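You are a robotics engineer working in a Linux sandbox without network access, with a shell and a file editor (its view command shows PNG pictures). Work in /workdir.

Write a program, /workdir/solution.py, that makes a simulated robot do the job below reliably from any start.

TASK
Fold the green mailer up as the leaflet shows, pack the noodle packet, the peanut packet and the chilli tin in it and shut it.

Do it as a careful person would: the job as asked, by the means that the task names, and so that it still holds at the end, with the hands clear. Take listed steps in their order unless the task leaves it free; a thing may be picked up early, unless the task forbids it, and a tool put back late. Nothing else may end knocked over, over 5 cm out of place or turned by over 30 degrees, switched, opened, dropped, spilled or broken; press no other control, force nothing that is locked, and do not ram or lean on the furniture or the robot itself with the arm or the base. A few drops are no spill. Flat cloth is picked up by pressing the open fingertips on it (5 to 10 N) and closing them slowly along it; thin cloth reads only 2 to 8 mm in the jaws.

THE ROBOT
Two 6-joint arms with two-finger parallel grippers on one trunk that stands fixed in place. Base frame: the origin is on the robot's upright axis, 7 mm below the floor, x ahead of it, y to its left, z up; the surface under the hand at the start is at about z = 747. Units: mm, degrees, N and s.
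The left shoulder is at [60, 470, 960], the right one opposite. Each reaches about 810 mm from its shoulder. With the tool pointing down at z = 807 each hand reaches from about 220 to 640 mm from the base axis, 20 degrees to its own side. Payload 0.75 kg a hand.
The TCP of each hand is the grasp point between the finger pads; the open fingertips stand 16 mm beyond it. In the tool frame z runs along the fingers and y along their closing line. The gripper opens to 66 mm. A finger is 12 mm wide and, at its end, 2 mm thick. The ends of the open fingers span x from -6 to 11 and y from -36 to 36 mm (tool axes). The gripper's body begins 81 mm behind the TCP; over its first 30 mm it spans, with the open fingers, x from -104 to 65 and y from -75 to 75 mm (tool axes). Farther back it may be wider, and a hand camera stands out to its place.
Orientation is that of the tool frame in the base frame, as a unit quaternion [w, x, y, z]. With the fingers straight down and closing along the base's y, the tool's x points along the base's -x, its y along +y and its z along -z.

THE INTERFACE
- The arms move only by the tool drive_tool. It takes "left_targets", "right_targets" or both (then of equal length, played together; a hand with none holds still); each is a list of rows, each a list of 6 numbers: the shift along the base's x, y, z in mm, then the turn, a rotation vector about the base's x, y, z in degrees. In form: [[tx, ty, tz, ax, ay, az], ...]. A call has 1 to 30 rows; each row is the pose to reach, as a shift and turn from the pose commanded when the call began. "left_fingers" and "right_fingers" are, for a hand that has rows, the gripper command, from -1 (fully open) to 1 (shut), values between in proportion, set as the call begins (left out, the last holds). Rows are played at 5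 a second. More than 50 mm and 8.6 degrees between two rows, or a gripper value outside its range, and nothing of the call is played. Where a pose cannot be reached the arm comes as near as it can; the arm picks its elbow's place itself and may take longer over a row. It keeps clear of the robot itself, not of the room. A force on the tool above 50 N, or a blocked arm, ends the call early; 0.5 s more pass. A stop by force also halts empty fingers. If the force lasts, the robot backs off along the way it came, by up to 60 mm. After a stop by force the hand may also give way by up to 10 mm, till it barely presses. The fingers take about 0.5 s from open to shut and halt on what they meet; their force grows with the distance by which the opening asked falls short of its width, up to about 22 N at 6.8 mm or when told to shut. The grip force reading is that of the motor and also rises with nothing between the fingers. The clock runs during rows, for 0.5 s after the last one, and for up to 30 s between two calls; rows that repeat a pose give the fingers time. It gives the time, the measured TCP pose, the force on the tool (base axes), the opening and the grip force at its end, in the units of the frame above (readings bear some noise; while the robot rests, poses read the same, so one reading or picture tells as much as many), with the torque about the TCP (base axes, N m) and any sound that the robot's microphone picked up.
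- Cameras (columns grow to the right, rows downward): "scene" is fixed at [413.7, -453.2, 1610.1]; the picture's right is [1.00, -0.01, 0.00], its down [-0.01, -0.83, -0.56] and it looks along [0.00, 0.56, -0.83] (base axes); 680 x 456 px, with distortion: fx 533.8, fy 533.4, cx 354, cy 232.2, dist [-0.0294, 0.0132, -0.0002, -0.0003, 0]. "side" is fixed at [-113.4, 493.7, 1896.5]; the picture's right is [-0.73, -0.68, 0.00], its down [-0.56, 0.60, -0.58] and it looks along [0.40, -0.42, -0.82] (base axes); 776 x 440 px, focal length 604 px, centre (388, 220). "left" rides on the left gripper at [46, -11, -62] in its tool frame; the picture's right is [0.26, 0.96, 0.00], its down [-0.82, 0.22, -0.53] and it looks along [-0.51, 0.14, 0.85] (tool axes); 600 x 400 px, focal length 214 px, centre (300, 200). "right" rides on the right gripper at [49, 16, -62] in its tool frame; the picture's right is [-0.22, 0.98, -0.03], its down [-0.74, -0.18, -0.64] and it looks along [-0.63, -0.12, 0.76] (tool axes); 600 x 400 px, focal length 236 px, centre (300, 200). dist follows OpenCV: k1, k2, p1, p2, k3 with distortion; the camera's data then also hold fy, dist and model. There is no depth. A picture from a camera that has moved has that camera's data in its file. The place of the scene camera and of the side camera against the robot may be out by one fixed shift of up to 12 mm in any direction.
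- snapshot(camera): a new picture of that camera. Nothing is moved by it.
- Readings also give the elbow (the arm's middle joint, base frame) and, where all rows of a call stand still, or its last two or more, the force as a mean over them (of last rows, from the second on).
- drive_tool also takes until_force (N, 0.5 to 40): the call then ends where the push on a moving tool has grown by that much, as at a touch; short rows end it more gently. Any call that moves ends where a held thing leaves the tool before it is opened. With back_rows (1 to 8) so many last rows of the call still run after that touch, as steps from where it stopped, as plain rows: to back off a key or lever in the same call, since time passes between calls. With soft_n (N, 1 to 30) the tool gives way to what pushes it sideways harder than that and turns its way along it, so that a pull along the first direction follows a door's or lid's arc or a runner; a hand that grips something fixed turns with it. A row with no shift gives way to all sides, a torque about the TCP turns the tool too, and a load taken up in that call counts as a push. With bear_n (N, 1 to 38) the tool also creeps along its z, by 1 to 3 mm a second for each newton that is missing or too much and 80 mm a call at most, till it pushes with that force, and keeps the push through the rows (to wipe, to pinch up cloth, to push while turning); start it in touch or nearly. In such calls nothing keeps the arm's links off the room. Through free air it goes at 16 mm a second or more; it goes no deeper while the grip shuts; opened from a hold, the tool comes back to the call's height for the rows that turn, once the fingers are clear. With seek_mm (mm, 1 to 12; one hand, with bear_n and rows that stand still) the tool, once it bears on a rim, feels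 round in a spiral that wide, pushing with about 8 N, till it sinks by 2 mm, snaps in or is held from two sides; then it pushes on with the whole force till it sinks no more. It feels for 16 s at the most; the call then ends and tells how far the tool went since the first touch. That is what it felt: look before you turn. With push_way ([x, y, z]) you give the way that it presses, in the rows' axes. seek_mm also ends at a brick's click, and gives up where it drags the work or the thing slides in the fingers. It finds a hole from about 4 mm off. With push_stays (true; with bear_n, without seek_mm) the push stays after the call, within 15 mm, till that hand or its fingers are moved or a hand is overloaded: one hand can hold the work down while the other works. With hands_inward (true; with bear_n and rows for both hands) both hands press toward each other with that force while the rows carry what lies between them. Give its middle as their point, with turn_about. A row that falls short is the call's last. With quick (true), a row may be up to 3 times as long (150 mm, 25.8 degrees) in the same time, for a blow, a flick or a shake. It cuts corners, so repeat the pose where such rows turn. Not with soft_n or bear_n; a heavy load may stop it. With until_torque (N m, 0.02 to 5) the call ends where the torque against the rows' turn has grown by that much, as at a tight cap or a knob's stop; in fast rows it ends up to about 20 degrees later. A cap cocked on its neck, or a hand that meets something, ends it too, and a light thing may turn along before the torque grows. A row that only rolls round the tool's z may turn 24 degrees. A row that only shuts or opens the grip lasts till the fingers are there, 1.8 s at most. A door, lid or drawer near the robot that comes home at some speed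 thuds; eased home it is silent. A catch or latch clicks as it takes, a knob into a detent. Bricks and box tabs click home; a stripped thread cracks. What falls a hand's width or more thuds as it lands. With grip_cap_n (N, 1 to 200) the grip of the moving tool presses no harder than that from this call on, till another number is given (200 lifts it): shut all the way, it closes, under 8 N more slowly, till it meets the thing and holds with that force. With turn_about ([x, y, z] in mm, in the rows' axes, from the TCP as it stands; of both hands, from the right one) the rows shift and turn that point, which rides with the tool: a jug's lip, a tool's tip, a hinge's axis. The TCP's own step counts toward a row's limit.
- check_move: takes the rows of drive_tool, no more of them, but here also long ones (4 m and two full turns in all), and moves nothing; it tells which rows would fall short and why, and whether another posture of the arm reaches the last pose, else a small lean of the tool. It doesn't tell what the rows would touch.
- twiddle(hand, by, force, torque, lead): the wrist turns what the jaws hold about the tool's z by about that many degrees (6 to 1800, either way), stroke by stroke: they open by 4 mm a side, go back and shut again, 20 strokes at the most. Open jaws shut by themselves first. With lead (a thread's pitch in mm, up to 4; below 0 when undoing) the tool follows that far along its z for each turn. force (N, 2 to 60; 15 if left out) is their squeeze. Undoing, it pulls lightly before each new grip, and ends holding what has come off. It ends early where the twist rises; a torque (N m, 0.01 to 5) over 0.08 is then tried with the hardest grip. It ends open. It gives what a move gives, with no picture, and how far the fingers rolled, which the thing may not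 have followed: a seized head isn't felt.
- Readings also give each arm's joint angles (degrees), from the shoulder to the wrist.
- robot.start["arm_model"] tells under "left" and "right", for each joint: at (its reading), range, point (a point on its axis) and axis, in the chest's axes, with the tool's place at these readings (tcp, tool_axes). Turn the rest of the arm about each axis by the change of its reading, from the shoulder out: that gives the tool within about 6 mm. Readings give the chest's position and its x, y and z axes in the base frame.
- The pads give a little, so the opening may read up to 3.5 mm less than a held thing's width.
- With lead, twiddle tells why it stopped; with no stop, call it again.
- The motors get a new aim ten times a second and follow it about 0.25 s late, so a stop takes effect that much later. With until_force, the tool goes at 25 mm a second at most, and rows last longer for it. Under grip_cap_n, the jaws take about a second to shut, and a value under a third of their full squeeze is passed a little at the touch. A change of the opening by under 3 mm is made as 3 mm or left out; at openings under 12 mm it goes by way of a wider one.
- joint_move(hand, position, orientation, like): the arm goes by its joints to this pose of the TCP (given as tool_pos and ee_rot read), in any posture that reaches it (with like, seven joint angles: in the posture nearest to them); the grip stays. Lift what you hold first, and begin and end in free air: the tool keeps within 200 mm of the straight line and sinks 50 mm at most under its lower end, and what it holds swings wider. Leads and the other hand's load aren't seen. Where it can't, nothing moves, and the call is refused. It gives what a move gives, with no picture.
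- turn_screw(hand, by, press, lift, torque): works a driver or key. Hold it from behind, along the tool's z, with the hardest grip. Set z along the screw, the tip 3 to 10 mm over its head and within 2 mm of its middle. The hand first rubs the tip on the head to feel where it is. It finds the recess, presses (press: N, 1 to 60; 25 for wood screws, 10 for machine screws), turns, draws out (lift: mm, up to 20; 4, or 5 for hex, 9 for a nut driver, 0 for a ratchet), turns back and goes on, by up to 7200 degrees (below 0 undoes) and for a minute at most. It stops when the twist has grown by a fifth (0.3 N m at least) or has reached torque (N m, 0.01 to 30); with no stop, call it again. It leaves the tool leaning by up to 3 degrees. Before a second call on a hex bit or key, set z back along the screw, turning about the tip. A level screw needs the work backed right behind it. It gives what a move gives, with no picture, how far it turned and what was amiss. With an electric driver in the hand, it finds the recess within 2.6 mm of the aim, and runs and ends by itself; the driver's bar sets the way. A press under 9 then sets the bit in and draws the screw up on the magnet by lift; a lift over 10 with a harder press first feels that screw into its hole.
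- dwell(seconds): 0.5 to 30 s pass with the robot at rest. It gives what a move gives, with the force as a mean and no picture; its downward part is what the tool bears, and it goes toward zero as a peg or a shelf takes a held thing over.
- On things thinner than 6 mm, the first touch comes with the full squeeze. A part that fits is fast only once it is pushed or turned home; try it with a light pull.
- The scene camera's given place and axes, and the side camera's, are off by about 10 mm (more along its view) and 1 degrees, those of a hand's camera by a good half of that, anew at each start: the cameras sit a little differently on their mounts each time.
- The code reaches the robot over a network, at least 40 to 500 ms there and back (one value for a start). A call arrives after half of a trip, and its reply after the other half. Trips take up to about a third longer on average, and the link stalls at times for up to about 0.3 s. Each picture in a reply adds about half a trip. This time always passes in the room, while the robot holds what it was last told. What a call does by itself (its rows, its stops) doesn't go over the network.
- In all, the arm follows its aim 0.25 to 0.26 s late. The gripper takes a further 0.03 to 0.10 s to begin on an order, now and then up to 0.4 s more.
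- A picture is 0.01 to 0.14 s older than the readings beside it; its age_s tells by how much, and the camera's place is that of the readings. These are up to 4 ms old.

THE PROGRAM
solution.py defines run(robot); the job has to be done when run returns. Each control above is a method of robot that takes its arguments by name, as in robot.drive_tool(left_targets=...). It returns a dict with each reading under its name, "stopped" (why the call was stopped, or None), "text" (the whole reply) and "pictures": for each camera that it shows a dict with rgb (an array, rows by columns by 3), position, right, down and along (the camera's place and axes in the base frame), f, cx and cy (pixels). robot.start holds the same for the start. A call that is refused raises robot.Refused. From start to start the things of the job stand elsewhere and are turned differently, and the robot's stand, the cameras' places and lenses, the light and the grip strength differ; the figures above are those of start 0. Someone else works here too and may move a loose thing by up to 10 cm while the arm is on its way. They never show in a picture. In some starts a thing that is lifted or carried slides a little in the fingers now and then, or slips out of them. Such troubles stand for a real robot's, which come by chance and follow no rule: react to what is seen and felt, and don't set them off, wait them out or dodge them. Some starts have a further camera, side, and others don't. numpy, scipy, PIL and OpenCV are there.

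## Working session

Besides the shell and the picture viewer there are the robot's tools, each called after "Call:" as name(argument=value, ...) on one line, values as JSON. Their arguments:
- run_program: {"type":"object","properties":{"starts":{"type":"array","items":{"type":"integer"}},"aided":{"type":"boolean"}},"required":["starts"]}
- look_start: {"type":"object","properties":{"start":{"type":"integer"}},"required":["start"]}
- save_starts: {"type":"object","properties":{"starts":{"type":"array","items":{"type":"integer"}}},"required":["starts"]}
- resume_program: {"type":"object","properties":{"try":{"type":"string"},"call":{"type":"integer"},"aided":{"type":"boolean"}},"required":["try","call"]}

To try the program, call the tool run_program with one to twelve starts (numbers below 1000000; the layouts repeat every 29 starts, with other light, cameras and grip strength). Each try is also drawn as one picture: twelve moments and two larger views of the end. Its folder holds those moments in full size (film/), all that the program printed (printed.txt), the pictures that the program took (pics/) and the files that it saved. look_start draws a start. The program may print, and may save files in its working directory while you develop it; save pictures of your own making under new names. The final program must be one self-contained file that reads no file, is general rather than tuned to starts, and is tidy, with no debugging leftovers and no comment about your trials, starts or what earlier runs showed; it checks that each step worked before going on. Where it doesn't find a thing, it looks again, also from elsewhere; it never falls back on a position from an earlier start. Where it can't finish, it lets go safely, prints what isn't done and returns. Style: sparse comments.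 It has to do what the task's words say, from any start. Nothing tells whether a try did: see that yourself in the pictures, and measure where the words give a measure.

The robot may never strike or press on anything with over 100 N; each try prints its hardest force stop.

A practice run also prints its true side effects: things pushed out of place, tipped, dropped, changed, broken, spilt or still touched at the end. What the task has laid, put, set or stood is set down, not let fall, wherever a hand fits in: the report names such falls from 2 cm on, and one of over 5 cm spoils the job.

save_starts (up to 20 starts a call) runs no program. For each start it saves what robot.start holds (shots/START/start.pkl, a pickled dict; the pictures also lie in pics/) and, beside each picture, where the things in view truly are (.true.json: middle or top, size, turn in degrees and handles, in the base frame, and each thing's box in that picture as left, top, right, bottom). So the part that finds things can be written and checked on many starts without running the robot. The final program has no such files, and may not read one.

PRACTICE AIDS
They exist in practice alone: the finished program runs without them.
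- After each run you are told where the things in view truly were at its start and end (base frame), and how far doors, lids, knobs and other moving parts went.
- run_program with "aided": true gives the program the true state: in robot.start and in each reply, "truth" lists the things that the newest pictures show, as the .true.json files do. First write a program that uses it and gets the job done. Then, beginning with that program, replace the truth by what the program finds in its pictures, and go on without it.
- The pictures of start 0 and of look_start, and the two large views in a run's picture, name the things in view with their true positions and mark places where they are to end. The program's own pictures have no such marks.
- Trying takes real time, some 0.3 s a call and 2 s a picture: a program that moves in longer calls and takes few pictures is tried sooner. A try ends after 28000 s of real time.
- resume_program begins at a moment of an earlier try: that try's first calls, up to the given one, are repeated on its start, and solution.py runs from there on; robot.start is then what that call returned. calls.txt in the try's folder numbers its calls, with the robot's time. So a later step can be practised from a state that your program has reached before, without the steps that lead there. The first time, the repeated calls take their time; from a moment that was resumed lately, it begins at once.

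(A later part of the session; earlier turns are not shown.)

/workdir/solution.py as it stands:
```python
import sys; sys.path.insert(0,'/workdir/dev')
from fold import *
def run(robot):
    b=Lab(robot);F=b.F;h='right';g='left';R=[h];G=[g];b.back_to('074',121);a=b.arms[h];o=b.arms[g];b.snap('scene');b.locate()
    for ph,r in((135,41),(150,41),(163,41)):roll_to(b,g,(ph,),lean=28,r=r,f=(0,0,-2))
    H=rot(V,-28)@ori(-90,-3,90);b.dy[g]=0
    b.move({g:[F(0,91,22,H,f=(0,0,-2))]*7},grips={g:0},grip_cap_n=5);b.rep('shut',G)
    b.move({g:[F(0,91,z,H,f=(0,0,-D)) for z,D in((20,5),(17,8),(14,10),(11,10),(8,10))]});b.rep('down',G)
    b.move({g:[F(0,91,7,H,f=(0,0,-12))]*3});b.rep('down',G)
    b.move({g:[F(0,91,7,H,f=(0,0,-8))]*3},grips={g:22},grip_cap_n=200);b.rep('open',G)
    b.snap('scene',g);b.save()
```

```bash
cd /workdir && cat dev/fold.py
```

```text
from steps import *
def heading(d):return np.degrees(np.arctan2(d[1],d[0]))
class Prise:
    def __init__(s,b,h,panel,edge,tilt=10,roll=-90,names=None,hinge=None):
        s.b,s.h,s.panel,s.tilt,s.roll=b,h,panel,tilt,roll;s.a=b.arms[h];s.dy=b.dy[h]=33*np.sign(roll);s.names=names or [panel]
        _,piv,way,_=PANELS[hinge or panel];s.edge,s.pivot,s.inward=np.r_[edge,0.],np.r_[piv,0.],-np.r_[way,0.];s.axis=np.array([way[1],-way[0],0.])
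        s.o=b.arms[OTHER[h]];s.hold=s.o.aim()
    def L(s,t,N=0,D=0,out=4,z=0,tilt=None):
        Rt=rot(s.axis,t);p=s.pivot+Rt@(s.edge-s.pivot)-out*s.inward+z*Z
        return s.b.F(*p,ori(heading(s.inward),tilt or s.tilt,s.roll),s.dy,f=N*s.inward-D*Z)
    def B(s,t,N=0,*_):
        p0,R0,w0=s.hold;f=-.5*N*(s.b.Rm@s.inward);return p0,R0,np.r_[f[:2],w0[2],0,0,np.cross(s.L(t)[0]-p0,f)[2]]
    def go(s,S,quiet=False,**k):
        s.b.play({s.h:s.a.joints_along([s.L(*x) for x in S]),s.o.side:s.o.joints_along([s.B(*x) for x in S])},**k)
        if not quiet:s.rep()
    def rep(s):
        b,a=s.b,s.a;M,A=tstate(b.reply['truth']);Rp,tp=panel_frames(A)[s.panel];f=b.rel(s.h,np.sign(s.roll)*a.width/2);e=Rp@s.edge+tp
        print(f"  #{b.robot._n-1+b.n0} z{e[2]:.1f} finger{f-e} w{a.width:.0f} L{(a.load(Y*s.dy)@b.Rm).round(1)} yaw{M['yaw']}",' '.join(f"{A.get(n,np.nan):.1f}" for n in s.names))
    def land(s):s.b.move({s.h:[s.L(0,z=15),s.L(0,z=2.5),s.L(0,0,1),s.L(0,0,3)]},step=10,grips={s.h:66},grip_cap_n=200)
def tap(b,h,u,v):
    R=ori(90,5,-90);b.move({h:[b.F(u,v,20,R,-33),b.F(u,v,3,R,-33),b.F(u,v,1.6,R,-33,f=(0,0,-6)),b.F(u,v,20,R,-33)]},step=15,grips={h:66})
def bw(t,r=72,v=-72,gap=0):
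    n=np.array([-s(t),0,c(t)]);p=np.array([56.5+r*c(t),v,r*s(t)])-(gap+6)*n
    return (*p,ori(np.interp(t,(40,80,150),(125,118,100)),np.interp(t,(28,40,120,160),(68,72,70,55)),-90))
def bfork(t,r=80,v=-72,gap=0):
    Rt=rot(-V,t);return (*(np.array([56.5,0,0])+Rt@[r,v,-np.interp(t,(0,8,85),(.3,8,4))-gap]),ori(*(np.interp(t,(10,85),k) for k in((82,92),(60,68),(-90,-15)))),-33)
def mock(b):return type(b.robot).__name__=='Mock'
def lift(b,h,panel,edge,top,cap,rise=0,roll=-90,names=None,hinge=None,tilt=7,D=22):
    a=b.arms[h];N=cap+1
    for k in range(5):
        P=Prise(b,h,panel,edge,tilt,roll,names,hinge)
        if k==0:ready(b,h,[P.L(0,z=40),P.L(0),P.L(top)],rise=60*(a.pose()[0][2]<900));b.snap(h)
        P.land();P.go([(0,3,k,2) for k in (3,2,1,1,3,6,D*.6,D,D)],True,grips={h:22},grip_cap_n=2)
        P.go([(0,N,k,2) for k in (D,D*.6,5,3,2,1)]+[(t,N,0,2,rise*t/15) for t in(0,1,2,4,7,10)],grips={h:22},grip_cap_n=cap)
        if a.width>28:P.go([(t,N,0,2,rise,tilt+(t-10)*.4) for t in list(np.arange(13,top+1,3))+[top]*4])
        P.go([(top,0,0,2,rise),(top,0,0,12,rise)],grips={h:66},grip_cap_n=200);b.locate()
        if float(b.ang(hinge or panel))>5 or mock(b):return P
    b.save();raise SystemExit('no entry')
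def fw(t,lap=13,v=-25,gap=0,up=0,tilt=27,w=30):
    n=np.array([s(t),0,c(t)]);e=np.array([-c(t),0,s(t)]);R=ori(0,tilt,90)
    p=np.array([-56.5,v,up])+63*e-1.6*n+lap*(R[:,2] if t<90-tilt else -e)-gap*(-R[:,1] if t<90-tilt else n)
    return (*p,R,w/2)
def push(b,pose,t,f,sg,**k):return b.F(*pose(t,**k),f=f*np.array([-sg*s(t),0,c(t)]))
def moment(t,rest,L=181):return .028*L*max(0,min(t-rest,.38*t+9))
def both(b,h,poses,k=.5,**kw):
    """moves h through the poses while the other hand braces against the push"""
    a,o=b.arms[h],b.arms[OTHER[h]];p0,R0,w0=o.aim();way=[];last=a.aim()
    for p in poses:way+=between(last,p,30,7);last=p
    hold=[(p0,R0,np.r_[-k*w[:2],w0[2],0,0,np.cross(p-p0,-k*w[:3]*[1,1,0])[2]]) for p,R,w in way]
    return b.play({h:a.joints_along(way),o.side:o.joints_along(hold)},**kw)
def fw(t,lap=11,v=-25,gap=0,up=0,w=30):
    tilt=np.interp(t,(35,100),(10,27))
    n=np.array([s(t),0,c(t)]);e=np.array([-c(t),0,s(t)]);R=ori(0,tilt,90)
    p=np.array([-56.5,v,up])+63*e-1.6*n+lap*(R[:,2] if t<90-tilt else -e)-gap*(-R[:,1] if t<90-tilt else n)
    return (*p,R,w/2)
def dock(P,cap,D=22):
    h=P.h;N=cap+1
    P.land();P.go([(0,3,k,2) for k in (3,2,1,1,3,6,D*.6,D,D)],True,grips={h:22},grip_cap_n=2)
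    P.go([(0,3,k,2) for k in (D,D*.6,5,3,2,1)]+[(t,3,0,2) for t in(0,1,2,3,3)],True)
    P.go([(3,0,0,4)]*3+[(0,0,k,4) for k in(0,1,3)],True,grips={h:66},grip_cap_n=200)
    P.go([(0,3,k,2) for k in (3,2,1,1,3,6,6)],grips={h:22},grip_cap_n=2)
    P.go([(0,N,k,2) for k in (4,3,2,1)]+[(t,N,0,2) for t in(0,1,2,4)],True,grips={h:22},grip_cap_n=cap)
def fr(b,t,w,v=-25,f=1):
    n=np.array([s(t),0,c(t)]);e=np.array([-c(t),0,s(t)]);R=rot(X,np.interp(t,(36,78),(0,15)))@ori(0,np.interp(t,(36,60,78),(17.4,19,11)),90)
    p=np.array([-56.5,v,0])+63*e-1.6*n+np.interp(t,(36,50,60,70,78),(1.5,4,10,22,36))*R[:,2]
    return b.F(*p,R,w/2,f=f*moment(t,0)/63*n)
def fp(b,h,t,rest=0,D=10,r=None,lean=None):
    v,r0,l0,roll=(-12,26,15,90) if h=='right' else(60,28,-32,-90);r=r or r0;lean=lean or l0
    R=rot(V,t-90)@rot(X,lean)@ori(0,0,roll);p=np.array([-56.5-r0*c(t),v,r0*s(t)])-(r-r0)*R[:,2]
    p,R,w=b.F(*p,R,f=(0,0,-D));w[3:]+=b.Rm@V*(moment(t,rest)+D*r0*c(t));return p,R,w
def bw(t,v=None,gap=0):
    r=np.interp(t,(30,118,152),(102,68,56));v=v or np.interp(t,(36,118),(-76,-60))
    n=np.array([-s(t),0,c(t)]);p=np.array([56.5+r*c(t),v,r*s(t)])-(gap+6)*n
    return (*p,ori(np.interp(t,(40,80,150),(128,130,105)),np.interp(t,(28,40,120,160),(68,72,70,55)),-90))
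def bwr(t):return np.interp(t,(30,118,152),(102,68,56))
def raise_front(b):
    h='right';R=[h]
    P=Prise(b,h,'front',(-119.4,-25),7,90);ready(b,h,[P.L(0,z=60),P.L(0),P.L(40)]);b.snap(h);dock(P,4)
    P.go([(t,5,0,2,0,7+max(0,t-10)*.4) for t in(6,8,10,12,15,18,21,24,28,32,36)]);need(b,'front',25)
    both(b,h,[fr(b,t,55) for t in np.linspace(36,60,6)],grips={h:55},grip_cap_n=200)
    both(b,h,[fr(b,t,w) for t,w in((63,42),(66,30),(70,30),(74,30),(78,30))],grips={h:30});b.dy[h]=15;b.rep('78',R);need(b,'front',65)
    b.move({h:[fp(b,h,80,D=3),fp(b,h,80,D=6),fp(b,h,80)]},grips={h:0});b.dy[h]=0
def bfork(t,r=80,v=-72,gap=0):
    Rt=rot(-V,t);return (*(np.array([56.5,0,0])+Rt@[r,v,-np.interp(t,(0,8,85),(.3,8,4))-gap]),ori(*(np.interp(t,(10,85,115),k) for k in((82,95,97),(60,68,68),(-90,-15,12)))),-33)
def fr(b,t,w,v=-25,N=5):
    n=np.array([s(t),0,c(t)]);e=np.array([-c(t),0,s(t)]);R=rot(X,np.interp(t,(45,78),(0,15)))@ori(0,np.interp(t,(36,60,78),(17.4,19,11)),90)
    p=np.array([-56.5,v,0])+63*e-1.6*n+np.interp(t,(36,50,60,70,78),(0,4,10,22,36))*R[:,2]
    return b.F(*p,R,w/2,f=N*U)
def raise_front(b,skip=False):
    h='right';R=[h]
    if not skip:
        P=Prise(b,h,'front',(-119.4,-25),7,90);ready(b,h,[P.L(0,z=60),P.L(0),P.L(40)]);b.snap(h);dock(P,4)
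        P.go([(t,5,0,2,0,7+max(0,t-10)*.4) for t in(6,8,10,12,15,18,21,24,28,32,36)]);need(b,'front',25)
    both(b,h,[fr(b,t,62) for t in np.linspace(40,64,6)]);b.rep('64',R)
    both(b,h,[fr(b,t,w,N=3) for t,w in((67,42),(70,30),(74,30),(78,30))],grips={h:30},grip_cap_n=200);b.dy[h]=15;b.rep('78',R);need(b,'front',65)
    b.move({h:[fp(b,h,80,D=3),fp(b,h,80,D=6),fp(b,h,80)]},grips={h:0});b.dy[h]=0
def ear(sd,sg,d,wall,e=36,z=15):
    """sd: 1 left; sg: 1 back"""
    u=sg*(56.5+z/tn(wall)-e*s(d)+5*c(d));v=sd*(90+e*c(d)+5*s(d))
    return u,v,z+e*s(d)*c(wall),ori(-sd*np.interp(d,(30,100),(92,68) if sg>0 else(80,85)),47,sd*np.interp(d,(30,100),(-8,0) if sg>0 else(0,12)))
def fold_ear(b,h,sg,wall,top=120,wait=15):
    sd=1 if h=='left' else -1;F=b.F;b.dy[h]=0
    def out(d):u,v,z,R=ear(sd,sg,d,wall);return F(u,sd*165,z+10,R)
    b.move({h:[out(-18),F(*ear(sd,sg,-18,wall))]},grips={h:0},step=25)
    b.move({h:[F(*ear(sd,sg,d,wall)) for d in list(np.arange(-8,top,10))+[top]*wait]});b.rep('ear',[h])
    b.move({h:[F(*ear(sd,sg,d,wall)) for d in np.arange(top-15,40,-15)]+[out(45)]});b.rep('rest',[])
def strip_pt(th,ph,r,off=2.5):
    a=th+ph;return 93.3+63*c(th)+6.9*c(th+ph/2)+r*c(a)+off*s(a),63*s(th)+6.9*s(th+ph/2)+r*s(a)-off*c(a)
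def side(sd,th,ph,r,tilt,w,lean=15,roll=-90,u=0,az=0):
    v,z=strip_pt(th,ph,r);R=rot(Z,sd*az)@rot(V,-lean)@ori(-90*sd,tilt,roll)
    return u,sd*v,z,R,-np.sign(roll)*w/2
ROLL=[(5,20,35,60,0),(30,35,35,58,0),(60,50,35,55,0),(65,55,35,52,66),(88,70,35,50,66),(90,95,35,40,58),(90,120,36,25,46),(90,150,38,8,30),(90,180,40,0,10)]
def fp(b,h,t,rest=0,D=10,v=None,lean=None,r0=26):
    v0,l0,roll=(-12,15,90) if h=='right' else(60,-32,-90);lean=lean or l0;v=v or v0
    R=rot(V,t-90)@rot(X,lean)@ori(0,0,roll);p=np.array([-56.5-r0*c(t),v,r0*s(t)])
    p,R,w=b.F(*p,R,f=(0,0,-D));w[3:]+=b.Rm@V*(moment(t,rest)+D*r0*c(t));return p,R,w
def sedge(sd,th,ph,r,tilt,w=22,roll=90,off=1.6):
    v,z=strip_pt(th,ph,r,off);return 0,sd*v,z,ori(-90*sd,tilt,roll),np.sign(roll)*w/2
def sedge(sd,th,ph,r,tilt,lean=15,w=22,roll=90,off=1.6):
    v,z=strip_pt(th,ph,r,off);return 0,sd*v,z,rot(V,-lean)@ori(-90*sd,tilt,roll),np.sign(roll)*w/2
class Solo(Prise):
    def go(s,S,quiet=False,**k):
        s.b.play({s.h:s.a.joints_along([s.L(*x) for x in S])},**k)
        if not quiet:s.rep()
def fo(b,t,w=34,v=-30,r=45,f=1,gap=0):
    n=np.array([s(t),0,c(t)]);e=np.array([-c(t),0,s(t)])
    return b.F(*(np.array([-56.5,v,0])+r*e-(2+gap)*n),ori(0,np.interp(t,(75,140),(16,24)),90),w/2,f=f*moment(t,0)/r*n)
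def fr(b,t,w,v=-30,N=5):
    n=np.array([s(t),0,c(t)]);e=np.array([-c(t),0,s(t)]);R=ori(0,np.interp(t,(36,60,78),(17.4,19,16)),90)
    p=np.array([-56.5,v,0])+63*e-1.6*n+np.interp(t,(36,50,60,70),(0,4,10,17))*R[:,2]
    return b.F(*p,R,w/2,f=N*U)
def ear(sd,sg,d,wall,e=36,r=15):
    k=e*s(d)-5*c(d);wall=wall+np.interp(d,(20,110),(0,8))
    return sg*(56.5+r*c(wall)-k*s(wall)),sd*(90+e*c(d)+5*s(d)),r*s(wall)+k*c(wall),ori(-sd*np.interp(d,(30,100),(92,68) if sg>0 else(80,85)),47,sd*np.interp(d,(30,100),(-8,0) if sg>0 else(0,12)))
def ear(sd,sg,d,wall,e=36,r=15):
    k=e*s(d)-5*c(d);wall=wall+np.interp(d,(20,110),(0,8))
    return sg*(56.5+r*c(wall)-k*s(wall)),sd*(90+e*c(d)+5*s(d)),r*s(wall)+k*c(wall),ori(-sd*np.interp(d,(30,100),(92,68) if sg>0 else(84,88)),47 if sg>0 else 37,sd*np.interp(d,(30,100),(-8,0) if sg>0 else(0,12)))
def fold_ear(b,h,sg,wall,top=120,wait=15):
    sd=1 if h=='left' else -1;F=b.F;b.dy[h]=0
    def out(d):u,v,z,R=ear(sd,sg,d,wall);return F(u,sd*165,z+10,R)
    u,v,z,R=ear(sd,sg,-18,wall)
    b.move({h:([out(-18)] if sg>0 else[F(0,sd*140,80,R),F(u-14,v,80,R)])+[F(u,v,z,R)]},grips={h:0},step=25)
    b.move({h:[F(*ear(sd,sg,d,wall)) for d in list(np.arange(-8,top,10))+[top]*wait]});b.rep('ear',[h])
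    b.move({h:[F(*ear(sd,sg,d,wall)) for d in np.arange(top-15,40,-15)]+[out(45)]});b.rep('rest',[])
def ear(sd,sg,d,wall,e=36):
    r=15 if sg>0 else np.interp(d,(0,70),(32,15))
    k=e*s(d)-5*c(d);wall=wall+np.interp(d,(20,110),(0,8))
    return sg*(56.5+r*c(wall)-k*s(wall)),sd*(90+e*c(d)+5*s(d)),r*s(wall)+k*c(wall),ori(-sd*np.interp(d,(30,100),(92,68) if sg>0 else(84,88)),47 if sg>0 else np.interp(d,(0,70),(22,42)),sd*np.interp(d,(30,100),(-8,0) if sg>0 else(0,12)))
def ear(sd,sg,d,wall,e=38,r=14):
    k=e*s(d)-5*c(d);wall=wall+np.interp(d,(20,110),(0,6))
    return sg*(56.5+r*c(wall)-k*s(wall)),sd*(90+e*c(d)+5*s(d)),max(9,r*s(wall)+k*c(wall)),ori(-sd*np.interp(d,(30,100),(92,68) if sg>0 else(94,90)),47,sd*np.interp(d,(30,100),(-8,0) if sg>0 else(8,12)))
def raise_strip(b,g,roll=90,lean=10):
    sd=1 if g=='left' else -1;n=g[0].upper();F=b.F;G=[g]
    P=Solo(b,g,'inner'+n,(0,sd*224.6),7,roll,[k+n for k in('outer','top','inner')],'outer'+n);ready(b,g,[P.L(0,z=40),P.L(0),P.L(30)]);dock(P,3)
    P.go([(t,4,0,2,0,7+max(0,t-6)*.6) for t in(5,6,8,10,12,14,16,18,20,22,24)]);need(b,'outer'+n,7)
    w=max(b.arms[g].width,22);b.dy[g]=np.sign(roll)*w/2;b.locate()
    def E(t,r,tilt,k):return F(0,sd*(93.3+r*c(t)),r*s(t),rot(V,-lean*k)@ori(-90*sd,tilt,roll),b.dy[g])
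    b.move({g:[E(34,111,25,0),E(45,107,38,0),E(60,106,40,0),E(75,106,40,.5),E(90,106,40,1)]+[E(100,106,40,1)]*6},step=12,grips={g:w},grip_cap_n=200);b.rep('up',G)
    b.move({g:[E(85,110,40,1),E(65,116,35,1),E(45,120,30,1),E(35,145,25,1)]},step=20);b.rep('rest',G);b.locate();need(b,'outer'+n,18)
def rolled(sd,ph,r=42,lean=15,roll=90,gap=0):
    v,z=strip_pt(90,ph,r,1.6);d=np.array([94.9+gap-v,z-(63-r)]);w=np.hypot(*d);tilt=np.degrees(np.arctan2(d[1],d[0]))
    return (0,sd*v,z,rot(V,-lean)@ori(-90*sd,min(tilt,52),roll),-np.sign(roll)*min(w,66)/2),min(w,66)
def half_roll(b,g,roll=90,lean=15):
    sd=1 if g=='left' else -1;F=b.F;G=[g]
    def go(*S):b.dy[g]=-np.sign(roll)*S[-1][4]/2;b.move({g:[F(*side(sd,*k,lean,roll)) for k in S]},step=15,grips={g:S[-1][4]})
    go((30,0,85,25,30),(20,0,70,50,30),(25,8,42,50,30),(55,10,42,52,30));go((65,12,42,52,66),(80,16,42,52,66),(90,25,42,52,66));b.rep('90',G)
    roll_to(b,g,(45,65,85),roll,lean);roll_to(b,g,(100,),roll,lean);roll_to(b,g,(115,),roll,lean)
def roll_to(b,g,phs,roll=90,lean=15,w=None,f=(0,0,0),n=2):
    sd=1 if g=='left' else -1;P=[rolled(sd,ph,lean=lean,roll=roll) for ph in phs+phs[-1:]*n];b.dy[g]=P[-1][0][4]
    b.move({g:[b.F(*p,f=f) for p,_ in P]},step=12,grips={g:P[-1][1] if w is None else w});b.rep(str(phs[-1]),[g])
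def roll_to(b,g,phs,roll=90,lean=15,w=None,f=(0,0,0),n=2,r=42,**k):
    sd=1 if g=='left' else -1;P=[rolled(sd,ph,r,lean=lean,roll=roll) for ph in phs+phs[-1:]*n];b.dy[g]=P[-1][0][4]
    b.move({g:[b.F(*p,f=f) for p,_ in P]},step=12,grips={g:P[-1][1] if w is None else w},**k);b.rep(str(phs[-1]),[g])
```

```bash
cd /workdir && cat dev/motion.py dev/kin.py dev/geo.py && cat mk
```

```text
import numpy as np
from kin import *

X, Y, Z = np.eye(3)
SIDES = ("left", "right")
TIP = np.array([3.5, 0.0, 15.5])
STIFFNESS = np.array([70, 175, 240, 60, 135, 14]) * 1e3 * np.pi / 180


class Stuck(Exception):
    pass


def frame(along, closing):
    z = unit(along)
    y = unit(closing - z * (z @ closing))
    return np.c_[np.cross(y, z), y, z]


class Arm:
    """One arm with its joint offsets, sag and friction. Poses are those of the shut fingertips."""

    def __init__(self, start, side):
        self.side = side
        self.chain = Chain(start, side)
        self.offset = np.zeros(6)
        self.friction = np.array([0.26, 0.66, 0.42, 0.2, 0.15, 0.35])
        self.weight = np.ones(6)
        self.samples = []
        self.drift = np.zeros(3)
        self.read(start)
        self.resync()
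        self.q_cmd = self.q - self.sag(self.q)

    def read(self, reply):
        rough = np.array(reply[self.side + "_joint angles"])[JOINTS]
        self.tcp = np.array(reply[self.side + "_tool_pos"])
        p, _, points, axes = self.chain.fk(rough, True)
        J = np.cross(axes, p - points).T * np.pi / 180
        self.q = rough + J.T @ np.linalg.solve(J @ J.T + np.eye(3), self.tcp - p)
        self.width = reply[self.side + "_width"]
        self.force = np.array(reply[self.side + "_contact_force"])

    def resync(self):
        self.q_cmd = self.q.copy()
        self.q_aim = self.q.copy()
        self.push = np.zeros(6)
        self.lead = np.zeros(6)

    def sag(self, q):
        p, R, P, A = self.chain.fk(q, True)
        lever = np.cross([P[2] - P[1], P[4] - P[2], p - P[4], 100 * R[:, 0]], -1e-3 * Z) @ A.T
        gain = [[0, 3.6, 0, 0, 0, 0], [0, 1.45, 1.8, 0, 0, 0], [0, 0.9, 0.9, 2.6, 1.9, 0], [0, 0, 0, 0, 0, -1.8]]
        return np.sum(lever * gain, 0) * self.weight

    def give(self, q, push):
        p, R, points, axes = self.chain.fk(q, True)
        return (np.cross(axes, p + R @ TIP - points) @ push[:3] + axes @ push[3:]) / STIFFNESS

    def load(self, at=np.zeros(3)):
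        """The force with which the hand pushes, from how far the joints trail their aims."""
        p, R, points, axes = self.chain.fk(self.q, True)
        lever = np.cross(axes, p + R @ (TIP + at) - points) / STIFFNESS[:, None]
        trail = self.q_aim + self.give(self.q_aim, self.push) - self.q
        return np.linalg.lstsq(lever / self.friction[:, None], trail / self.friction, rcond=None)[0]

    def tip_at(self, q):
        p, R = self.chain.fk(q + self.offset)
        return p + R @ TIP, R

    def pose(self):
        return self.tip_at(self.q)

    def aim(self):
        return (*self.tip_at(self.q_aim), self.push)

    def solve(self, p, R, seed=None):
        q, room = self.chain.ik(p - R @ TIP, R, (self.q_aim if seed is None else seed) + self.offset)
        return q - self.offset, room

    def joints_along(self, poses):
        out, q = [], self.q_aim
        for p, R, push in poses:
            q, room = self.solve(p, R, q)
            if room < 1.5:
                raise Stuck(f"the {self.side} hand does not reach {np.round(p)}")
            out.append((q, push))
        return out

    def commands(self, path):
        """Motor aims that lead each joint by its friction and hold it up against its sag."""
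        out, lead = [], self.lead
        at = self.q_aim + self.give(self.q_aim, self.push) if self.push.any() else self.q
        for q, push in path:
            free = q + self.give(q, push)
            moves = np.abs(free - at) > 0.04
            lead, at = np.where(moves, np.sign(free - at), lead), np.where(moves, free, at)
            out.append((q, free - self.sag(q) + lead * self.friction, lead, push))
        return out


def between(a, b, step, turn):
    w = logm(b[1] @ a[1].T)
    n = int(max(1, np.ceil(np.linalg.norm(b[0] - a[0]) / step), np.ceil(np.linalg.norm(w) / turn)))
    fa, fb = (pose[2] if len(pose) > 2 else np.zeros(6) for pose in (a, b))
    return [(a[0] + (b[0] - a[0]) * k, expm(w * k) @ a[1], fa + (fb - fa) * k) for k in np.arange(1, n + 1) / n]


class Body:
    def __init__(self, robot, model=None):
        self.robot = robot
        self.reply = robot.start
        self.arms = {s: Arm({**robot.start, **(model or {})}, s) for s in SIDES}
        self.sounds = []

    def take(self, reply):
        self.reply = reply
        for arm in self.arms.values():
            arm.read(reply)

    def jump(self, side, pose, seed=None):
        arm = self.arms[side]
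        q, room = arm.solve(*pose[:2], seed)
        if room < 1.5:
            raise Stuck(f"the {side} hand does not reach {np.round(pose[0])}")
        q, q_cmd, lead, arm.push = arm.commands([(q, np.zeros(6))])[0]
        p, R = arm.chain.fk(q_cmd)
        self.take(self.robot.joint_move(hand=side, position=p.tolist(), orientation=to_quat(R), like=np.insert(q_cmd, 2, 0).tolist()))
        arm.q_aim, arm.q_cmd, arm.lead = q, q_cmd, lead

    def play(self, paths, grips=None, **options):
        """Plays joint paths, one row a point. Returns why it stopped early, or None."""
        count = max(len(p) for p in paths.values())
        plans = {s: self.arms[s].commands(list(p) + [p[-1]] * (count - len(p))) for s, p in paths.items()}
        rows = {s: [] for s in plans}
        last = {s: self.arms[s].chain.fk(self.arms[s].q_cmd) for s in plans}
        for i in range(count):
            poses = {s: self.arms[s].chain.fk(plans[s][i][1]) for s in plans}
            parts = {s: between(last[s], poses[s], 48, 8.4) for s in plans}
            n = max(len(p) for p in parts.values())
            for s, part in parts.items():
                rows[s] += [(pose, plans[s][i]) for pose in part + [poses[s]] * (n - len(part))]
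            last = poses
        origin = {s: self.arms[s].chain.fk(self.arms[s].q_cmd) for s in plans}
        for i in range(0, len(next(iter(rows.values()))), 30):
            args = dict(options)
            for s, (p0, R0, *_) in origin.items():
                args[s + "_targets"] = [np.r_[p - p0, logm(R @ R0.T)].tolist() for (p, R, *_), _ in rows[s][i:i + 30]]
                if grips and s in grips and i == 0:
                    args[s + "_fingers"] = float(np.clip(1 - grips[s] / 33, -1, 1))
            self.take(self.robot.drive_tool(**args))
            for s in plans:
                arm = self.arms[s]
                origin[s], (arm.q_aim, arm.q_cmd, arm.lead, arm.push) = rows[s][i:i + 30][-1]
            if self.reply["stopped"]:
                for s in plans:
                    self.arms[s].resync()
                return self.reply["stopped"]
        return None

    def move(self, ways, step=35, turn=7, grips=None, **options):
        paths = {}
        for s, way in ways.items():
            poses, last = [], self.arms[s].aim()
            for pose in way:
                poses += between(last, pose, step, turn)
                last = pose
            paths[s] = self.arms[s].joints_along(poses)
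        return self.play(paths, grips, **options)
import numpy as np
from scipy.spatial.transform import Rotation as Rot

JOINTS = [0, 1, 3, 4, 5, 6]


def unit(v):
    v = np.asarray(v, float)
    return v / np.linalg.norm(v)


def rot(axis, deg):
    x, y, z = axis
    c, s = np.cos(np.radians(deg)), np.sin(np.radians(deg))
    k = 1 - c
    return np.array([[c + x * x * k, x * y * k - z * s, x * z * k + y * s],
                     [x * y * k + z * s, c + y * y * k, y * z * k - x * s],
                     [x * z * k - y * s, y * z * k + x * s, c + z * z * k]])


def expm(deg):
    n = np.linalg.norm(deg)
    return np.eye(3) if n < 1e-12 else rot(np.asarray(deg) / n, n)


def logm(R):
    return Rot.from_matrix(R).as_rotvec(degrees=True)


def from_quat(q):
    return Rot.from_quat([q[1], q[2], q[3], q[0]]).as_matrix()


def to_quat(R):
    x, y, z, w = Rot.from_matrix(R).as_quat()
    return [float(w), float(x), float(y), float(z)]


class Chain:
    def __init__(self, start, side):
        m = start["arm_model"][side]
        origin = np.array(start["chest position"])
        self.at = np.array(m["at"])[JOINTS]
        self.range = np.array(m["range"])[JOINTS]
        self.points = np.array(m["point"])[JOINTS] + origin
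        self.axes = np.array([unit(m["axis"][j]) for j in JOINTS])
        self.tcp = np.array(m["tcp"]) + origin
        self.R = Rot.from_matrix(np.array(m["tool_axes"]).T).as_matrix()
        tcp, self.R0, points, axes = self.fk(np.array([0, 0, 90.0, 0, 0, 0]), True)
        self.shoulder = points[1]
        self.upper, self.fore = points[2] - points[1], points[4] - points[2]
        self.hand = self.R0.T @ (tcp - points[4])
        self.signs = np.sign(axes[range(6), [2, 1, 1, 0, 1, 0]])

    def fk(self, q, full=False):
        R, t = np.eye(3), np.zeros(3)
        points, axes = [], []
        for p, a, d in zip(self.points, self.axes, q - self.at):
            points.append(R @ p + t)
            axes.append(R @ a)
            R = R @ rot(a, d)
            t = points[-1] - R @ p
        if full:
            return R @ self.tcp + t, R @ self.R, np.array(points), np.array(axes)
        return R @ self.tcp + t, R @ self.R

    def ik(self, p, R, near):
        """The joint angles nearest to `near`, and by how many degrees they stay inside their ranges."""
        w = p - R @ self.hand - self.shoulder
        a, b, c = np.linalg.norm(self.upper), np.linalg.norm(self.fore), np.linalg.norm(w)
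        yaw = np.degrees(np.arctan2(w[1], w[0]))
        rise = np.arcsin(w[2] / c)
        upper = rise + np.arccos(min(1, (a * a + c * c - b * b) / (2 * a * c)))
        fore = rise - np.arccos(min(1, (b * b + c * c - a * a) / (2 * b * c)))
        lift = np.degrees(np.arctan2(self.upper[2], self.upper[0]) - upper)
        pitch = np.degrees(np.arctan2(self.fore[2], self.fore[0]) - fore)
        M = (rot((0, 0, 1), yaw) @ rot((0, 1, 0), pitch)).T @ R @ self.R0.T
        best = None
        for s in (1, -1):
            wrist = np.degrees([np.arctan2(s * M[1, 0], -s * M[2, 0]), s * np.arccos(np.clip(M[0, 0], -1, 1)),
                                np.arctan2(s * M[0, 1], s * M[0, 2])])
            q = np.r_[yaw, lift, 90 + pitch - lift, wrist] * self.signs
            if best is None or np.abs(q - near).sum() < np.abs(best - near).sum():
                best = q
        return best, min((best - self.range[:, 0]).min(), (self.range[:, 1] - best).min(), a + b - c)
"""offline clearance checks and drawing"""
import cv2, numpy as np
from scipy.spatial import ConvexHull
from motion import *
from vis import PANELS, panel_frames
def box(x,y,z): return [(a,b,c) for a in x for b in y for c in z]
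_c={}
def parts(w,side='right'):
    key=(round(w),side)
    if key in _c:return _c[key]
    P={}
    for s,n in((1,'f+'),(-1,'f-')):
        h=w/2
        P[n]=box((-2,9),(s*h,s*(h+2.5)),(15.5,))+box((-19,26),(s*h,s*(h+20)),(-35,))+box((-25,32),(s*h,s*(h+20)),(-50,-75))
    P['rail']=box((-25,38),(-75,75),(-75,-100))
    P['block']=box((-112,-60),(-21,21),(-92,-145))+box((-30,),(-21,21),(-110,-145))
    cy=16 if side=='right' else -11
    P['cam']=box((34,65),(cy-18,cy+18),(-52,-88))
    P['motor']=box((-32,32),(-32,32),(-100,-225))
    out={}
    for n,v in P.items():
        v=np.array(v,float)-TIP;H=ConvexHull(v)
        pts=[v]
        for a,b,c in H.simplices:
            for i,j in((a,b),(b,c),(a,c)):
                k=int(np.linalg.norm(v[i]-v[j])/8)+2;pts.append(np.linspace(v[i],v[j],k))
        out[n]=(v,H.simplices,np.unique(H.equations.round(5),axis=0),np.unique(np.vstack(pts).round(1),axis=0))
    _c[key]=out;return out
def dist(pts,pose,w,side):
    L=(pts-pose[0])@pose[1]
    return {n:(L@e[:,:3].T+e[:,3]).max(1).min() for n,(v,_,e,_) in parts(w,side).items()}
def cloud(pose,w,side): return np.vstack([p[3] for p in parts(w,side).values()])@pose[1].T+pose[0]
def _pp():
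    o={}
    for n,(_,_,_,poly) in PANELS.items():
        poly=np.array(poly,np.float32);lo,hi=poly.min(0),poly.max(0)
        g=[(a,b) for a in np.arange(lo[0],hi[0],4) for b in np.arange(lo[1],hi[1],4) if cv2.pointPolygonTest(poly,(float(a),float(b)),False)>0]
        for a,b in zip(poly,np.roll(poly,-1,0)):g+=list(np.linspace(a,b,int(np.linalg.norm(a-b)/2)+2))
        o[n]=np.c_[np.array(g),np.zeros(len(g))]
    return o
PP=_pp()
def check(hands,angles,lim=8):
    """hands {side:(pose,w)} in the mailer frame"""
    out=[];F=panel_frames(angles)
    for s,(pose,w) in hands.items():
        for n,(R,t) in F.items():
            for k,d in dist(PP[n]@R.T+t,pose,w,s).items():
                if d-1.6<lim:out.append(f'{s[0]}.{k}-{n}:{d-1.6:.0f}')
        for k,p in parts(w,s).items():
            z=(p[0]@pose[1].T+pose[0])[:,2].min()+1.6
            if z<lim:out.append(f'{s[0]}.{k}-table:{z:.0f}')
    if len(hands)==2:
        d=dist(cloud(*hands['left'],'left'),*hands['right'],'right');k=min(d,key=d.get)
        if d[k]<30:out.append(f'HANDS r.{k}:{d[k]:.0f}')
    return ' '.join(out)
def draw(hands,angles,az=-120,el=30,size=330,scale=.62,centre=(20,0,70),text=''):
    d=-np.array([np.cos(np.radians(el))*np.cos(np.radians(az)),np.cos(np.radians(el))*np.sin(np.radians(az)),np.sin(np.radians(el))])
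    r=unit(np.cross(d,Z));C=np.array([r,np.cross(d,r),d])
    img=np.full((size,size,3),235,np.uint8);zb=np.full((size,size),1e9);yy,xx=np.mgrid[:size,:size]
    def poly(v,col):
        q=(v-centre)@C.T*scale+[size/2,size/2,0];n=np.cross(q-q.mean(0),np.roll(q,-1,0)-q.mean(0)).sum(0)
        if abs(n[2])<1e-6:return
        m=np.zeros((size,size),np.uint8);cv2.fillPoly(m,[np.round(q[:,:2]).astype(np.int32)],1)
        z=np.clip(q[0,2]-(n[0]*(xx-q[0,0])+n[1]*(yy-q[0,1]))/n[2],q[:,2].min(),q[:,2].max());k=(m>0)&(z<zb);zb[k]=z[k]
        img[k]=np.array(col)*(.45+.55*abs(unit(n)@unit([.3,.6,.7])))
    for i,(n,(R,t)) in enumerate(panel_frames(angles).items()):
        p=np.array(PANELS[n][3]);poly(np.c_[p,np.zeros(len(p))]@R.T+t,(70+i%3*25,170+i%2*30,70))
    for s,(pose,w) in hands.items():
        for n,(v,tri,_,_) in parts(w,s).items():
            for t in tri:poly(v[t]@pose[1].T+pose[0],(220,120,90) if s=='left' else (90,110,230))
    cv2.putText(img,text,(3,14),0,.45,(0,0,0));return img
def sheet(imgs,name,cols=4):
    imgs=list(imgs)+[np.zeros_like(imgs[0])]*(-len(imgs)%cols)
    cv2.imwrite(name,np.vstack([np.hstack(imgs[i:i+cols]) for i in range(0,len(imgs),cols)]))
import pickle
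_st=pickle.load(open('/workdir/shots/0/start.pkl','rb'));CH={s:Chain(_st,s) for s in SIDES}
def joints(side,poses,boxpose,w=0,show=True):
    Rm=rot(Z,boxpose[2]);tm=np.array([*boxpose[:2],749.]);q=np.array([0,0,90,0,90,0.]);out=[]
    for p,R in poses:
        pw,Rw=Rm@p+tm,Rm@R;q,m=CH[side].ik(pw-Rw@TIP,Rw,q);C=cloud((pw,Rw),w,side)
        out.append((q,m,np.maximum(C[:,0]-183,C[:,2]-839).min()))
        if show:print('   ',q.round().astype(int),'room %.0f platform %.0f'%out[-1][1:])
    return out
def clear(pose,w,side,angles,skip=('base',)):
    F=panel_frames(angles);best=(99,'')
    for n,(R,t) in F.items():
        if n in skip or abs(R[2,2]-1)<1e-6:continue
        d=dist(PP[n][::3]@R.T+t,pose,w,side);k=min(d,key=d.get);best=min(best,(round(d[k]-1.6),k+'-'+n))
    for k,p in parts(w,side).items():
        if k[0]!='f':best=min(best,(round((p[0]@pose[1].T+pose[0])[:,2].min()-1.6),k+'-table'))
    return best
def apart(l,wl,r,wr):return round(min(dist(cloud(l,wl,'left')[::2],r,wr,'right').values()))
def reach(side,pose,box):
    Rm=rot(Z,box[2]);tm=np.array([*box[:2],749.]);pw,Rw=Rm@pose[0]+tm,Rm@pose[1];out=[]
    q,m=CH[side].ik(pw-Rw@TIP,Rw,np.array([0,0,90,0,90,0.]));f=q.copy();f[[3,5]]-=180*np.sign(f[[3,5]]);f[4]*=-1
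    return (q,m),CH[side].ik(pw-Rw@TIP,Rw,f)
#!/bin/bash
python3 /workdir/tools/mock.py "$@" 2>&1 | cut -c1-200 > /tmp/mk.txt; head -4 /tmp/mk.txt; [ $(wc -l < /tmp/mk.txt) -gt 4 ] && tail -n +5 /tmp/mk.txt | tail -5; true
```

```bash
cd /workdir && cat dev/vis.py && cat runs/076_start0/printed.txt && cat runs/075_start0/printed.txt && cat tools/mock.py
```

```text
import cv2
import numpy as np
from kin import *

CARD = 3.2
HALF_U, HALF_V, WALL = 56.5, 93.3, 63.0


def _mirror(half):
    return half + [(u, -v) for u, v in half[::-1]]


def _panels():
    """name: (parent, point on the crease, way in which the panel lies from it, outline on the flat blank)"""
    out = {
        "base": (None, (0, 0), (1, 0), _mirror([(-56.5, 93.3), (56.5, 93.3)])),
        "front": ("base", (-56.5, 0), (-1, 0), _mirror([(-56.5, 90.5), (-119.4, 90.5), (-119.4, 11), (-111.6, 8), (-108.6, 2)])),
        "back": ("base", (56.5, 0), (1, 0), _mirror([(56.5, 90.5), (119.5, 90.5)])),
        "lid": ("back", (119.5, 0), (1, 0), _mirror([(119.5, 83), (229.7, 83)])),
        "tuck": ("lid", (228.7, 0), (1, 0), _mirror([(228.7, 77.4), (266, 77.4), (276.5, 74.2), (283, 67.7), (286.3, 58)])),
    }
    ear = [(59.5, 90), (58, 138), (61, 142.1), (101.3, 142.4), (115.9, 117), (117.4, 90)]
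    wing = [(122, 82), (124, 93), (132.2, 106.8), (146.6, 121.3), (168.3, 136.1), (203.8, 136.1), (223, 82)]
    for s, n in ((1, "L"), (-1, "R")):
        def side(points, k=1):
            return [(k * u, s * v) for u, v in points]
        out["outer" + n] = ("base", (0, s * 93.3), (0, s), side([(-58, 93.3), (-58, 157), (58, 157), (58, 93.3)]))
        out["top" + n] = ("outer" + n, (0, s * 156.3), (0, s), side([(-53.6, 156.3), (-53.6, 163.2), (53.6, 163.2), (53.6, 156.3)]))
        out["inner" + n] = ("top" + n, (0, s * 163.2), (0, s), side([(-53.6, 163.2), (-50.7, 224.6), (50.7, 224.6), (53.6, 163.2)]))
        out["fear" + n] = ("front", (0, s * 90), (0, s), side(ear, -1))
        out["bear" + n] = ("back", (0, s * 90), (0, s), side(ear))
        out["wing" + n] = ("lid", (0, s * 82), (0, s), side(wing))
    return out


PANELS = _panels()


def panel_frames(angles):
    frames = {}
    for name, (parent, pivot, way, _) in PANELS.items():
        if parent is None:
            frames[name] = (np.eye(3), np.zeros(3))
            continue
        R0, t0 = frames[parent]
        R = rot((way[1], -way[0], 0), angles.get(name, 0.0))
        p = np.array([*pivot, 0.0])
        frames[name] = (R0 @ R, t0 + R0 @ (p - R @ p))
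    return frames


def _edge_samples(gap=5.0):
    rows = []
    for i, (_, _, _, poly) in enumerate(PANELS.values()):
        poly = np.array(poly, float)
        nxt = np.roll(poly, -1, 0)
        turn = np.sign(np.sum(poly[:, 0] * nxt[:, 1] - poly[:, 1] * nxt[:, 0]))
        for e, (a, b) in enumerate(zip(poly, nxt)):
            n = int(np.linalg.norm(b - a) / gap)
            t = unit(b - a)
            for k in range(n):
                rows.append([i, *(a + (b - a) * (k + 0.5) / n), 0, *t, 0, turn * t[1], -turn * t[0], 0, e])
    rows = np.array(rows)
    return rows[:, 0].astype(int), rows[:, 1:4], rows[:, 4:7], rows[:, 7:10], rows[:, 10].astype(int)


S_PANEL, S_POINT, S_ALONG, S_OUT, S_EDGE = _edge_samples()


class Picture:
    def __init__(self, data):
        self.rgb = np.asarray(data["rgb"], np.uint8)
        self.p = np.array(data["position"], float)
        self.R = Rot.from_matrix(np.array([data["right"], data["down"], data["along"]], float).T).as_matrix()
        self.f = np.array([data["f"], data.get("fy", data["f"])], float)
        self.c = np.array([data["cx"], data["cy"]], float) - 0.5
        self.dist = np.array(data["dist"], float) if data.get("dist") is not None else None
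        self.h, self.w = self.rgb.shape[:2]
        self.smooth = cv2.GaussianBlur(self.rgb.astype(np.float32), (0, 0), 0.7)
        lg = np.log(self.smooth + 6)
        chroma = np.dstack([lg[..., 1] - lg[..., 0], lg[..., 1] - lg[..., 2]])
        bright = self.smooth.min(2)
        grey = (bright > 0.6 * np.percentile(bright, 95)) & (self.smooth.max(2) < 250) & (np.abs(chroma).max(2) < 0.33)
        self.cast = np.median(chroma[grey], 0) if grey.sum() > 500 else np.zeros(2)
        self.chroma = (chroma - self.cast).astype(np.float32)
        self.green = np.minimum(self.chroma[..., 0], self.chroma[..., 1] * 1.3)

    def pixels(self, local):
        xy = local[..., :2] / np.maximum(local[..., 2:], 5.0)
        if self.dist is not None:
            k1, k2, p1, p2, k3 = self.dist
            x, y = xy[..., 0], xy[..., 1]
            r2 = np.minimum(x * x + y * y, 2.0)
            k = 1 + r2 * (k1 + r2 * (k2 + r2 * k3))
            xy = np.stack([x * k + 2 * p1 * x * y + p2 * (r2 + 2 * x * x), y * k + p1 * (r2 + 2 * y * y) + 2 * p2 * x * y], -1)
        return xy * self.f + self.c


def sample(image, px):
    px = px.astype(np.float32)
    return cv2.remap(image, px[..., 0], px[..., 1], cv2.INTER_LINEAR, borderMode=cv2.BORDER_REPLICATE)


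def silhouette(pic, R, t, angles):
    """R, t take the mailer's frame to the camera's."""
    frames = list(panel_frames(angles).values())
    Rs = np.array([R @ f[0] for f in frames])
    ts = np.array([R @ f[1] + t for f in frames])
    mask = np.zeros((pic.h, pic.w), np.uint8)
    for Rp, tp, (_, _, _, poly) in zip(Rs, ts, PANELS.values()):
        px = pic.pixels(np.c_[poly, np.zeros(len(poly))] @ Rp.T + tp)
        cv2.fillPoly(mask, [np.round(np.clip(px, -8000, 8000) * 8).astype(np.int32)], 1, shift=3)
    Rk = Rs[S_PANEL]
    P = np.einsum("nij,nj->ni", Rk, S_POINT) + ts[S_PANEL]
    px = pic.pixels(P)
    along = pic.pixels(P + np.einsum("nij,nj->ni", Rk, S_ALONG)) - px
    n = np.c_[along[:, 1], -along[:, 0]] / (np.linalg.norm(along, axis=1, keepdims=True) + 1e-9)
    n *= np.sign(np.sum(n * (pic.pixels(P + np.einsum("nij,nj->ni", Rk, S_OUT)) - px), 1, keepdims=True))
    face = np.sign(np.sum(n * (pic.pixels(P + Rk[:, :, 2]) - px), 1)) * CARD / 2
    px = pic.pixels(P + Rk[:, :, 2] * face[:, None])
    ok = (P[:, 2] > 25) & (px > 3).all(1) & (px < [pic.w - 4, pic.h - 4]).all(1)
    scale = pic.f[0] / np.maximum(P[:, 2:], 25)
    for d in (np.full_like(scale, 2.0), np.maximum(4.5, 5 * scale)):
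        ok &= sample(mask, (px + n * d)[None])[0] == 0
    idx = np.flatnonzero(ok)
    return idx, face[idx], px[idx], n[idx], mask


def find_edges(pic, px, n, reach):
    """The distance along each normal to the nearest place where green ends (nan if none)."""
    s = np.arange(-reach - 4, reach + 4.1, 0.5)
    line = px[:, None] + n[:, None] * s[None, :, None]
    green = sample(pic.green, line)
    colour = sample(pic.smooth, line)
    step = np.zeros(green.shape)
    step[:, 1:-1] = (colour[:, 2:] - colour[:, :-2]) @ np.array([0.4, 0.3, 0.3])
    inside, outside = np.roll(green, 6, 1), np.roll(green, -6, 1)
    red_in, red_out = np.roll(colour[..., 0], 6, 1), np.roll(colour[..., 0], -6, 1)
    good = (inside > 0.15) & (outside < 0.5 * inside) & (red_out > 1.25 * red_in)
    good &= (step >= np.roll(step, 1, 1)) & (step > np.roll(step, -1, 1)) & (step > 0.12 * (red_out - red_in))
    good[:, :8] = good[:, -8:] = False
    k = np.argmin(np.where(good, np.abs(s), 1e9), 1).clip(1, len(s) - 2)
    i = np.arange(len(px))
    a, b, c = step[i, k - 1], step[i, k], step[i, k + 1]
    return np.where(good[i, k], s[k] + 0.25 * (a - c) / np.minimum(a - 2 * b + c, -1e-6), np.nan)
135      #123 l[ 3.  59.8 37.3] e[ 3.   3.  -0.5] F[ 8 -5 -3] L[-1  0 -1] w40 M[ 389 -100  749] -105/0 bearL=90 bearR=61 fearL=90 fearR=75 innerL=68 outerL=90 topL=71 wingR=7
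150      #124 l[ 4.3 68.2 30.6] e[4.2 3.5 0.5] F[-6  8  6] L[ 0 -1 -2] w31 M[388 -99 749] -104/0 bearL=90 bearR=59 fearL=90 fearR=74 innerL=75 outerL=90 topL=77 wingR=7
163      #125 l[ 3.5 77.6 25.3] e[ 3.4  4.6 -0. ] F[-6  9  4] L[-2  1  0] w21 M[387 -98 749] -104/0 bearL=90 bearR=58 fearL=89 fearR=73 innerL=83 outerL=89 topL=82 wingR=7
shut     #126 l[ 0.2 90.4 23.3] e[ 0.1 -0.6  1.3] F[-7 10  4] L[-2  1 -2] w20 M[384 -96 749] -103/0 bearL=90 bearR=57 fearL=89 fearR=73 innerL=85 outerL=89 topL=82 wingR=7
down     #127 l[-1.5 90.3  5.1] e[-1.6 -0.7 -2.9] F[-4  4 15] L[ 1 -1 -9] w19 M[384 -96 749] -103/0 back=91 bearL=90 bearR=59 fearL=89 fearR=73 innerL=97 outerL=89 topL=75 wingR=7
down     #128 l[-1.4 90.3  5. ] e[-1.5 -0.7 -2. ] F[-4  4 19] L[  1   0 -11] w19 M[384 -96 749] -103/0 back=91 bearL=90 bearR=59 fearL=89 fearR=73 innerL=97 outerL=89 topL=75 wingR=7
open     #129 l[-0.8 91.1  4.8] e[-0.9  0.1 -2.3] F[-2  3  5] L[-1  1 -8] w22 M[385 -97 749] -103/0 back=91 bearL=90 bearR=59 fearL=89 fearR=73 innerL=96 outerL=89 topL=75 wingR=7
real 26
135      #123 l[ 2.  59.7 32.3] e[ 1.9  4.4 -4.1] F[ 8 -5 -2] L[ 2 -3 -4] w42 M[389 -98 749] -105/0 bearL=90 bearR=58 fearL=90 fearR=73 innerL=70 outerL=90 topL=72 wingR=7
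150      #124 l[ 1.9 67.  22.1] e[ 1.9  4.2 -4.5] F[-4  8  4] L[ 0 -1 -3] w33 M[389 -98 749] -105/0 back=91 bearL=90 bearR=58 fearL=90 fearR=73 innerL=79 outerL=90 topL=75 wingR=7
163      #125 l[ 0.4 75.8 14. ] e[ 0.4  4.6 -5.6] F[-4  7  3] L[-4  2 -1] w24 M[387 -97 749] -104/0 back=91 bearL=90 bearR=58 fearL=89 fearR=73 innerL=87 outerL=89 topL=79 wingR=7
175      #126 l[ 2.5 83.7 11.5] e[ 2.4  3.3 -2.1] F[-4  6  8] L[-1  0 -5] w16 M[388 -98 749] -104/0 back=91 bearL=90 bearR=58 fearL=90 fearR=73 innerL=101 outerL=89 topL=72 wingR=7
180      #127 l[ 1.3 89.3  4.6] e[ 1.3  4.5 -5.5] F[0 2 9] L[-1  0 -9] w10 M[388 -97 749] -104/0 back=91 bearL=90 bearR=57 fearL=90 fearR=73 innerL=110 outerL=90 topL=69 wingR=7
180      #128 l[ 1.4 89.8  4.7] e[ 1.4  5.  -5.3] F[-2  3 20] L[ -1   0 -14] w9 M[388 -97 749] -104/0 back=91 bearL=90 bearR=57 fearL=90 fearR=73 innerL=111 outerL=90 topL=69 wingR=7
180      #132 l[ 0.6 85.1  9.2] e[ 0.5  0.3 -0.8] F[ 4 -4 -1] L[0 0 1] w21 M[388 -96 751] -105/1 back=91 bearL=90 bearR=58 fearL=89 fearR=73 innerL=102 outerL=89 outerR=1 topL=67 wingR=7
real 30
import sys;sys.path.insert(0,'/workdir/dev')
from kin import *
import pickle,runpy,copy,io,contextlib
x=np.load('/workdir/runs/004_start0/cal.npy');CAL={'left':x[4:10],'right':x[16:22]};TABLE=747.4+x[2]
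class Mock:
    class Refused(Exception):pass
    def __init__(s,st):
        s.start=st;s.r=dict(st);s.ch={h:Chain(st,h) for h in('left','right')};s.q={h:s.ch[h].at.copy() for h in s.ch};s._n=0
        import motion;motion.STIFFNESS*=1e3;s.arms={h:motion.Arm(st,h) for h in s.ch};s.qr={h:s.q[h].copy() for h in s.ch}
        for h in s.ch:s.q[h]=s.q[h]-s.arms[h].sag(s.q[h])
    def to(s,h,p,R,near=None):
        q,m=s.ch[h].ik(p,R,s.q[h] if near is None else near)
        if m<0:print('LIMIT',s._n,h,q.round(),file=sys.stderr)
        if near is None and np.abs(q-s.q[h]).max()>25:print('FAST',s._n,h,s.q[h].round(),q.round(),file=sys.stderr)
        s.q[h]=q;a=s.arms[h];c=q+a.sag(q);q0=s.qr[h];q1=np.clip(s.qr[h],c-a.friction,c+a.friction)
        for k in(np.linspace(0,1,10)[1:] if near is not None else[1]):s.qr[h]=q0+(q1-q0)*k;s.look(h)
    def look(s,h):
        import geo
        P={g:s.arms[g].tip_at(s.qr[g]+CAL[g]) for g in s.ch};w={g:s.r[g+'_width'] for g in s.ch}
        V=np.vstack([p[0] for k,p in geo.parts(w[h],h).items() if k[0]!='f'])@P[h][1].T+P[h][0];C=geo.cloud(P[h],w[h],h)
        for k,d in(('table',V[:,2].min()-TABLE),('platform',np.maximum(C[:,0]-183,C[:,2]-839).min()),('hands',geo.apart(P['left'],w['left'],P['right'],w['right'])-10)):
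            if d<s.worst.get((s._n,h,k),0):s.worst[s._n,h,k]=round(d)
    worst={}
    def out(s):
        s._n+=1
        for h in s.ch:
            p,R=s.ch[h].fk(s.qr[h]);s.r[h+'_tool_pos']=p.tolist();s.r[h+'_ee_rot']=to_quat(R);s.r[h+'_joint angles']=np.insert(s.qr[h],2,0).tolist()
        return dict(s.r)
    def joint_move(s,hand,position,orientation,like=None):
        s.to(hand,np.array(position),from_quat(orientation),np.array(like)[JOINTS]);return s.out()
    def drive_tool(s,**k):
        rows={}
        for h in s.ch:
            if h+'_targets' in k:
                p,R=s.ch[h].fk(s.q[h]);assert len(k[h+'_targets'])<=30
                rows[h]=[(h,p+r[:3],expm(r[3:])@R) for r in k[h+'_targets']]
                if h+'_fingers' in k:s.r[h+'_width']=33*(1-k[h+'_fingers'])
        for both in zip(*rows.values()):
            for r in both:s.to(*r)
        return s.out()
    def snapshot(s,camera):return s.out()
    def dwell(s,seconds):return s.out()
if __name__=='__main__':
    import os;os.chdir('/tmp')
    st,_=pickle.load(open('/workdir/runs/004_start0/log.pkl','rb'))
    m=Mock(st)
    with contextlib.redirect_stdout(io.StringIO()): runpy.run_path('/workdir/solution.py')['run'](m)
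    print('ok',m._n,*(f'#{n}{h[0]}.{k}:{d}' for (n,h,k),d in m.worst.items()))
```

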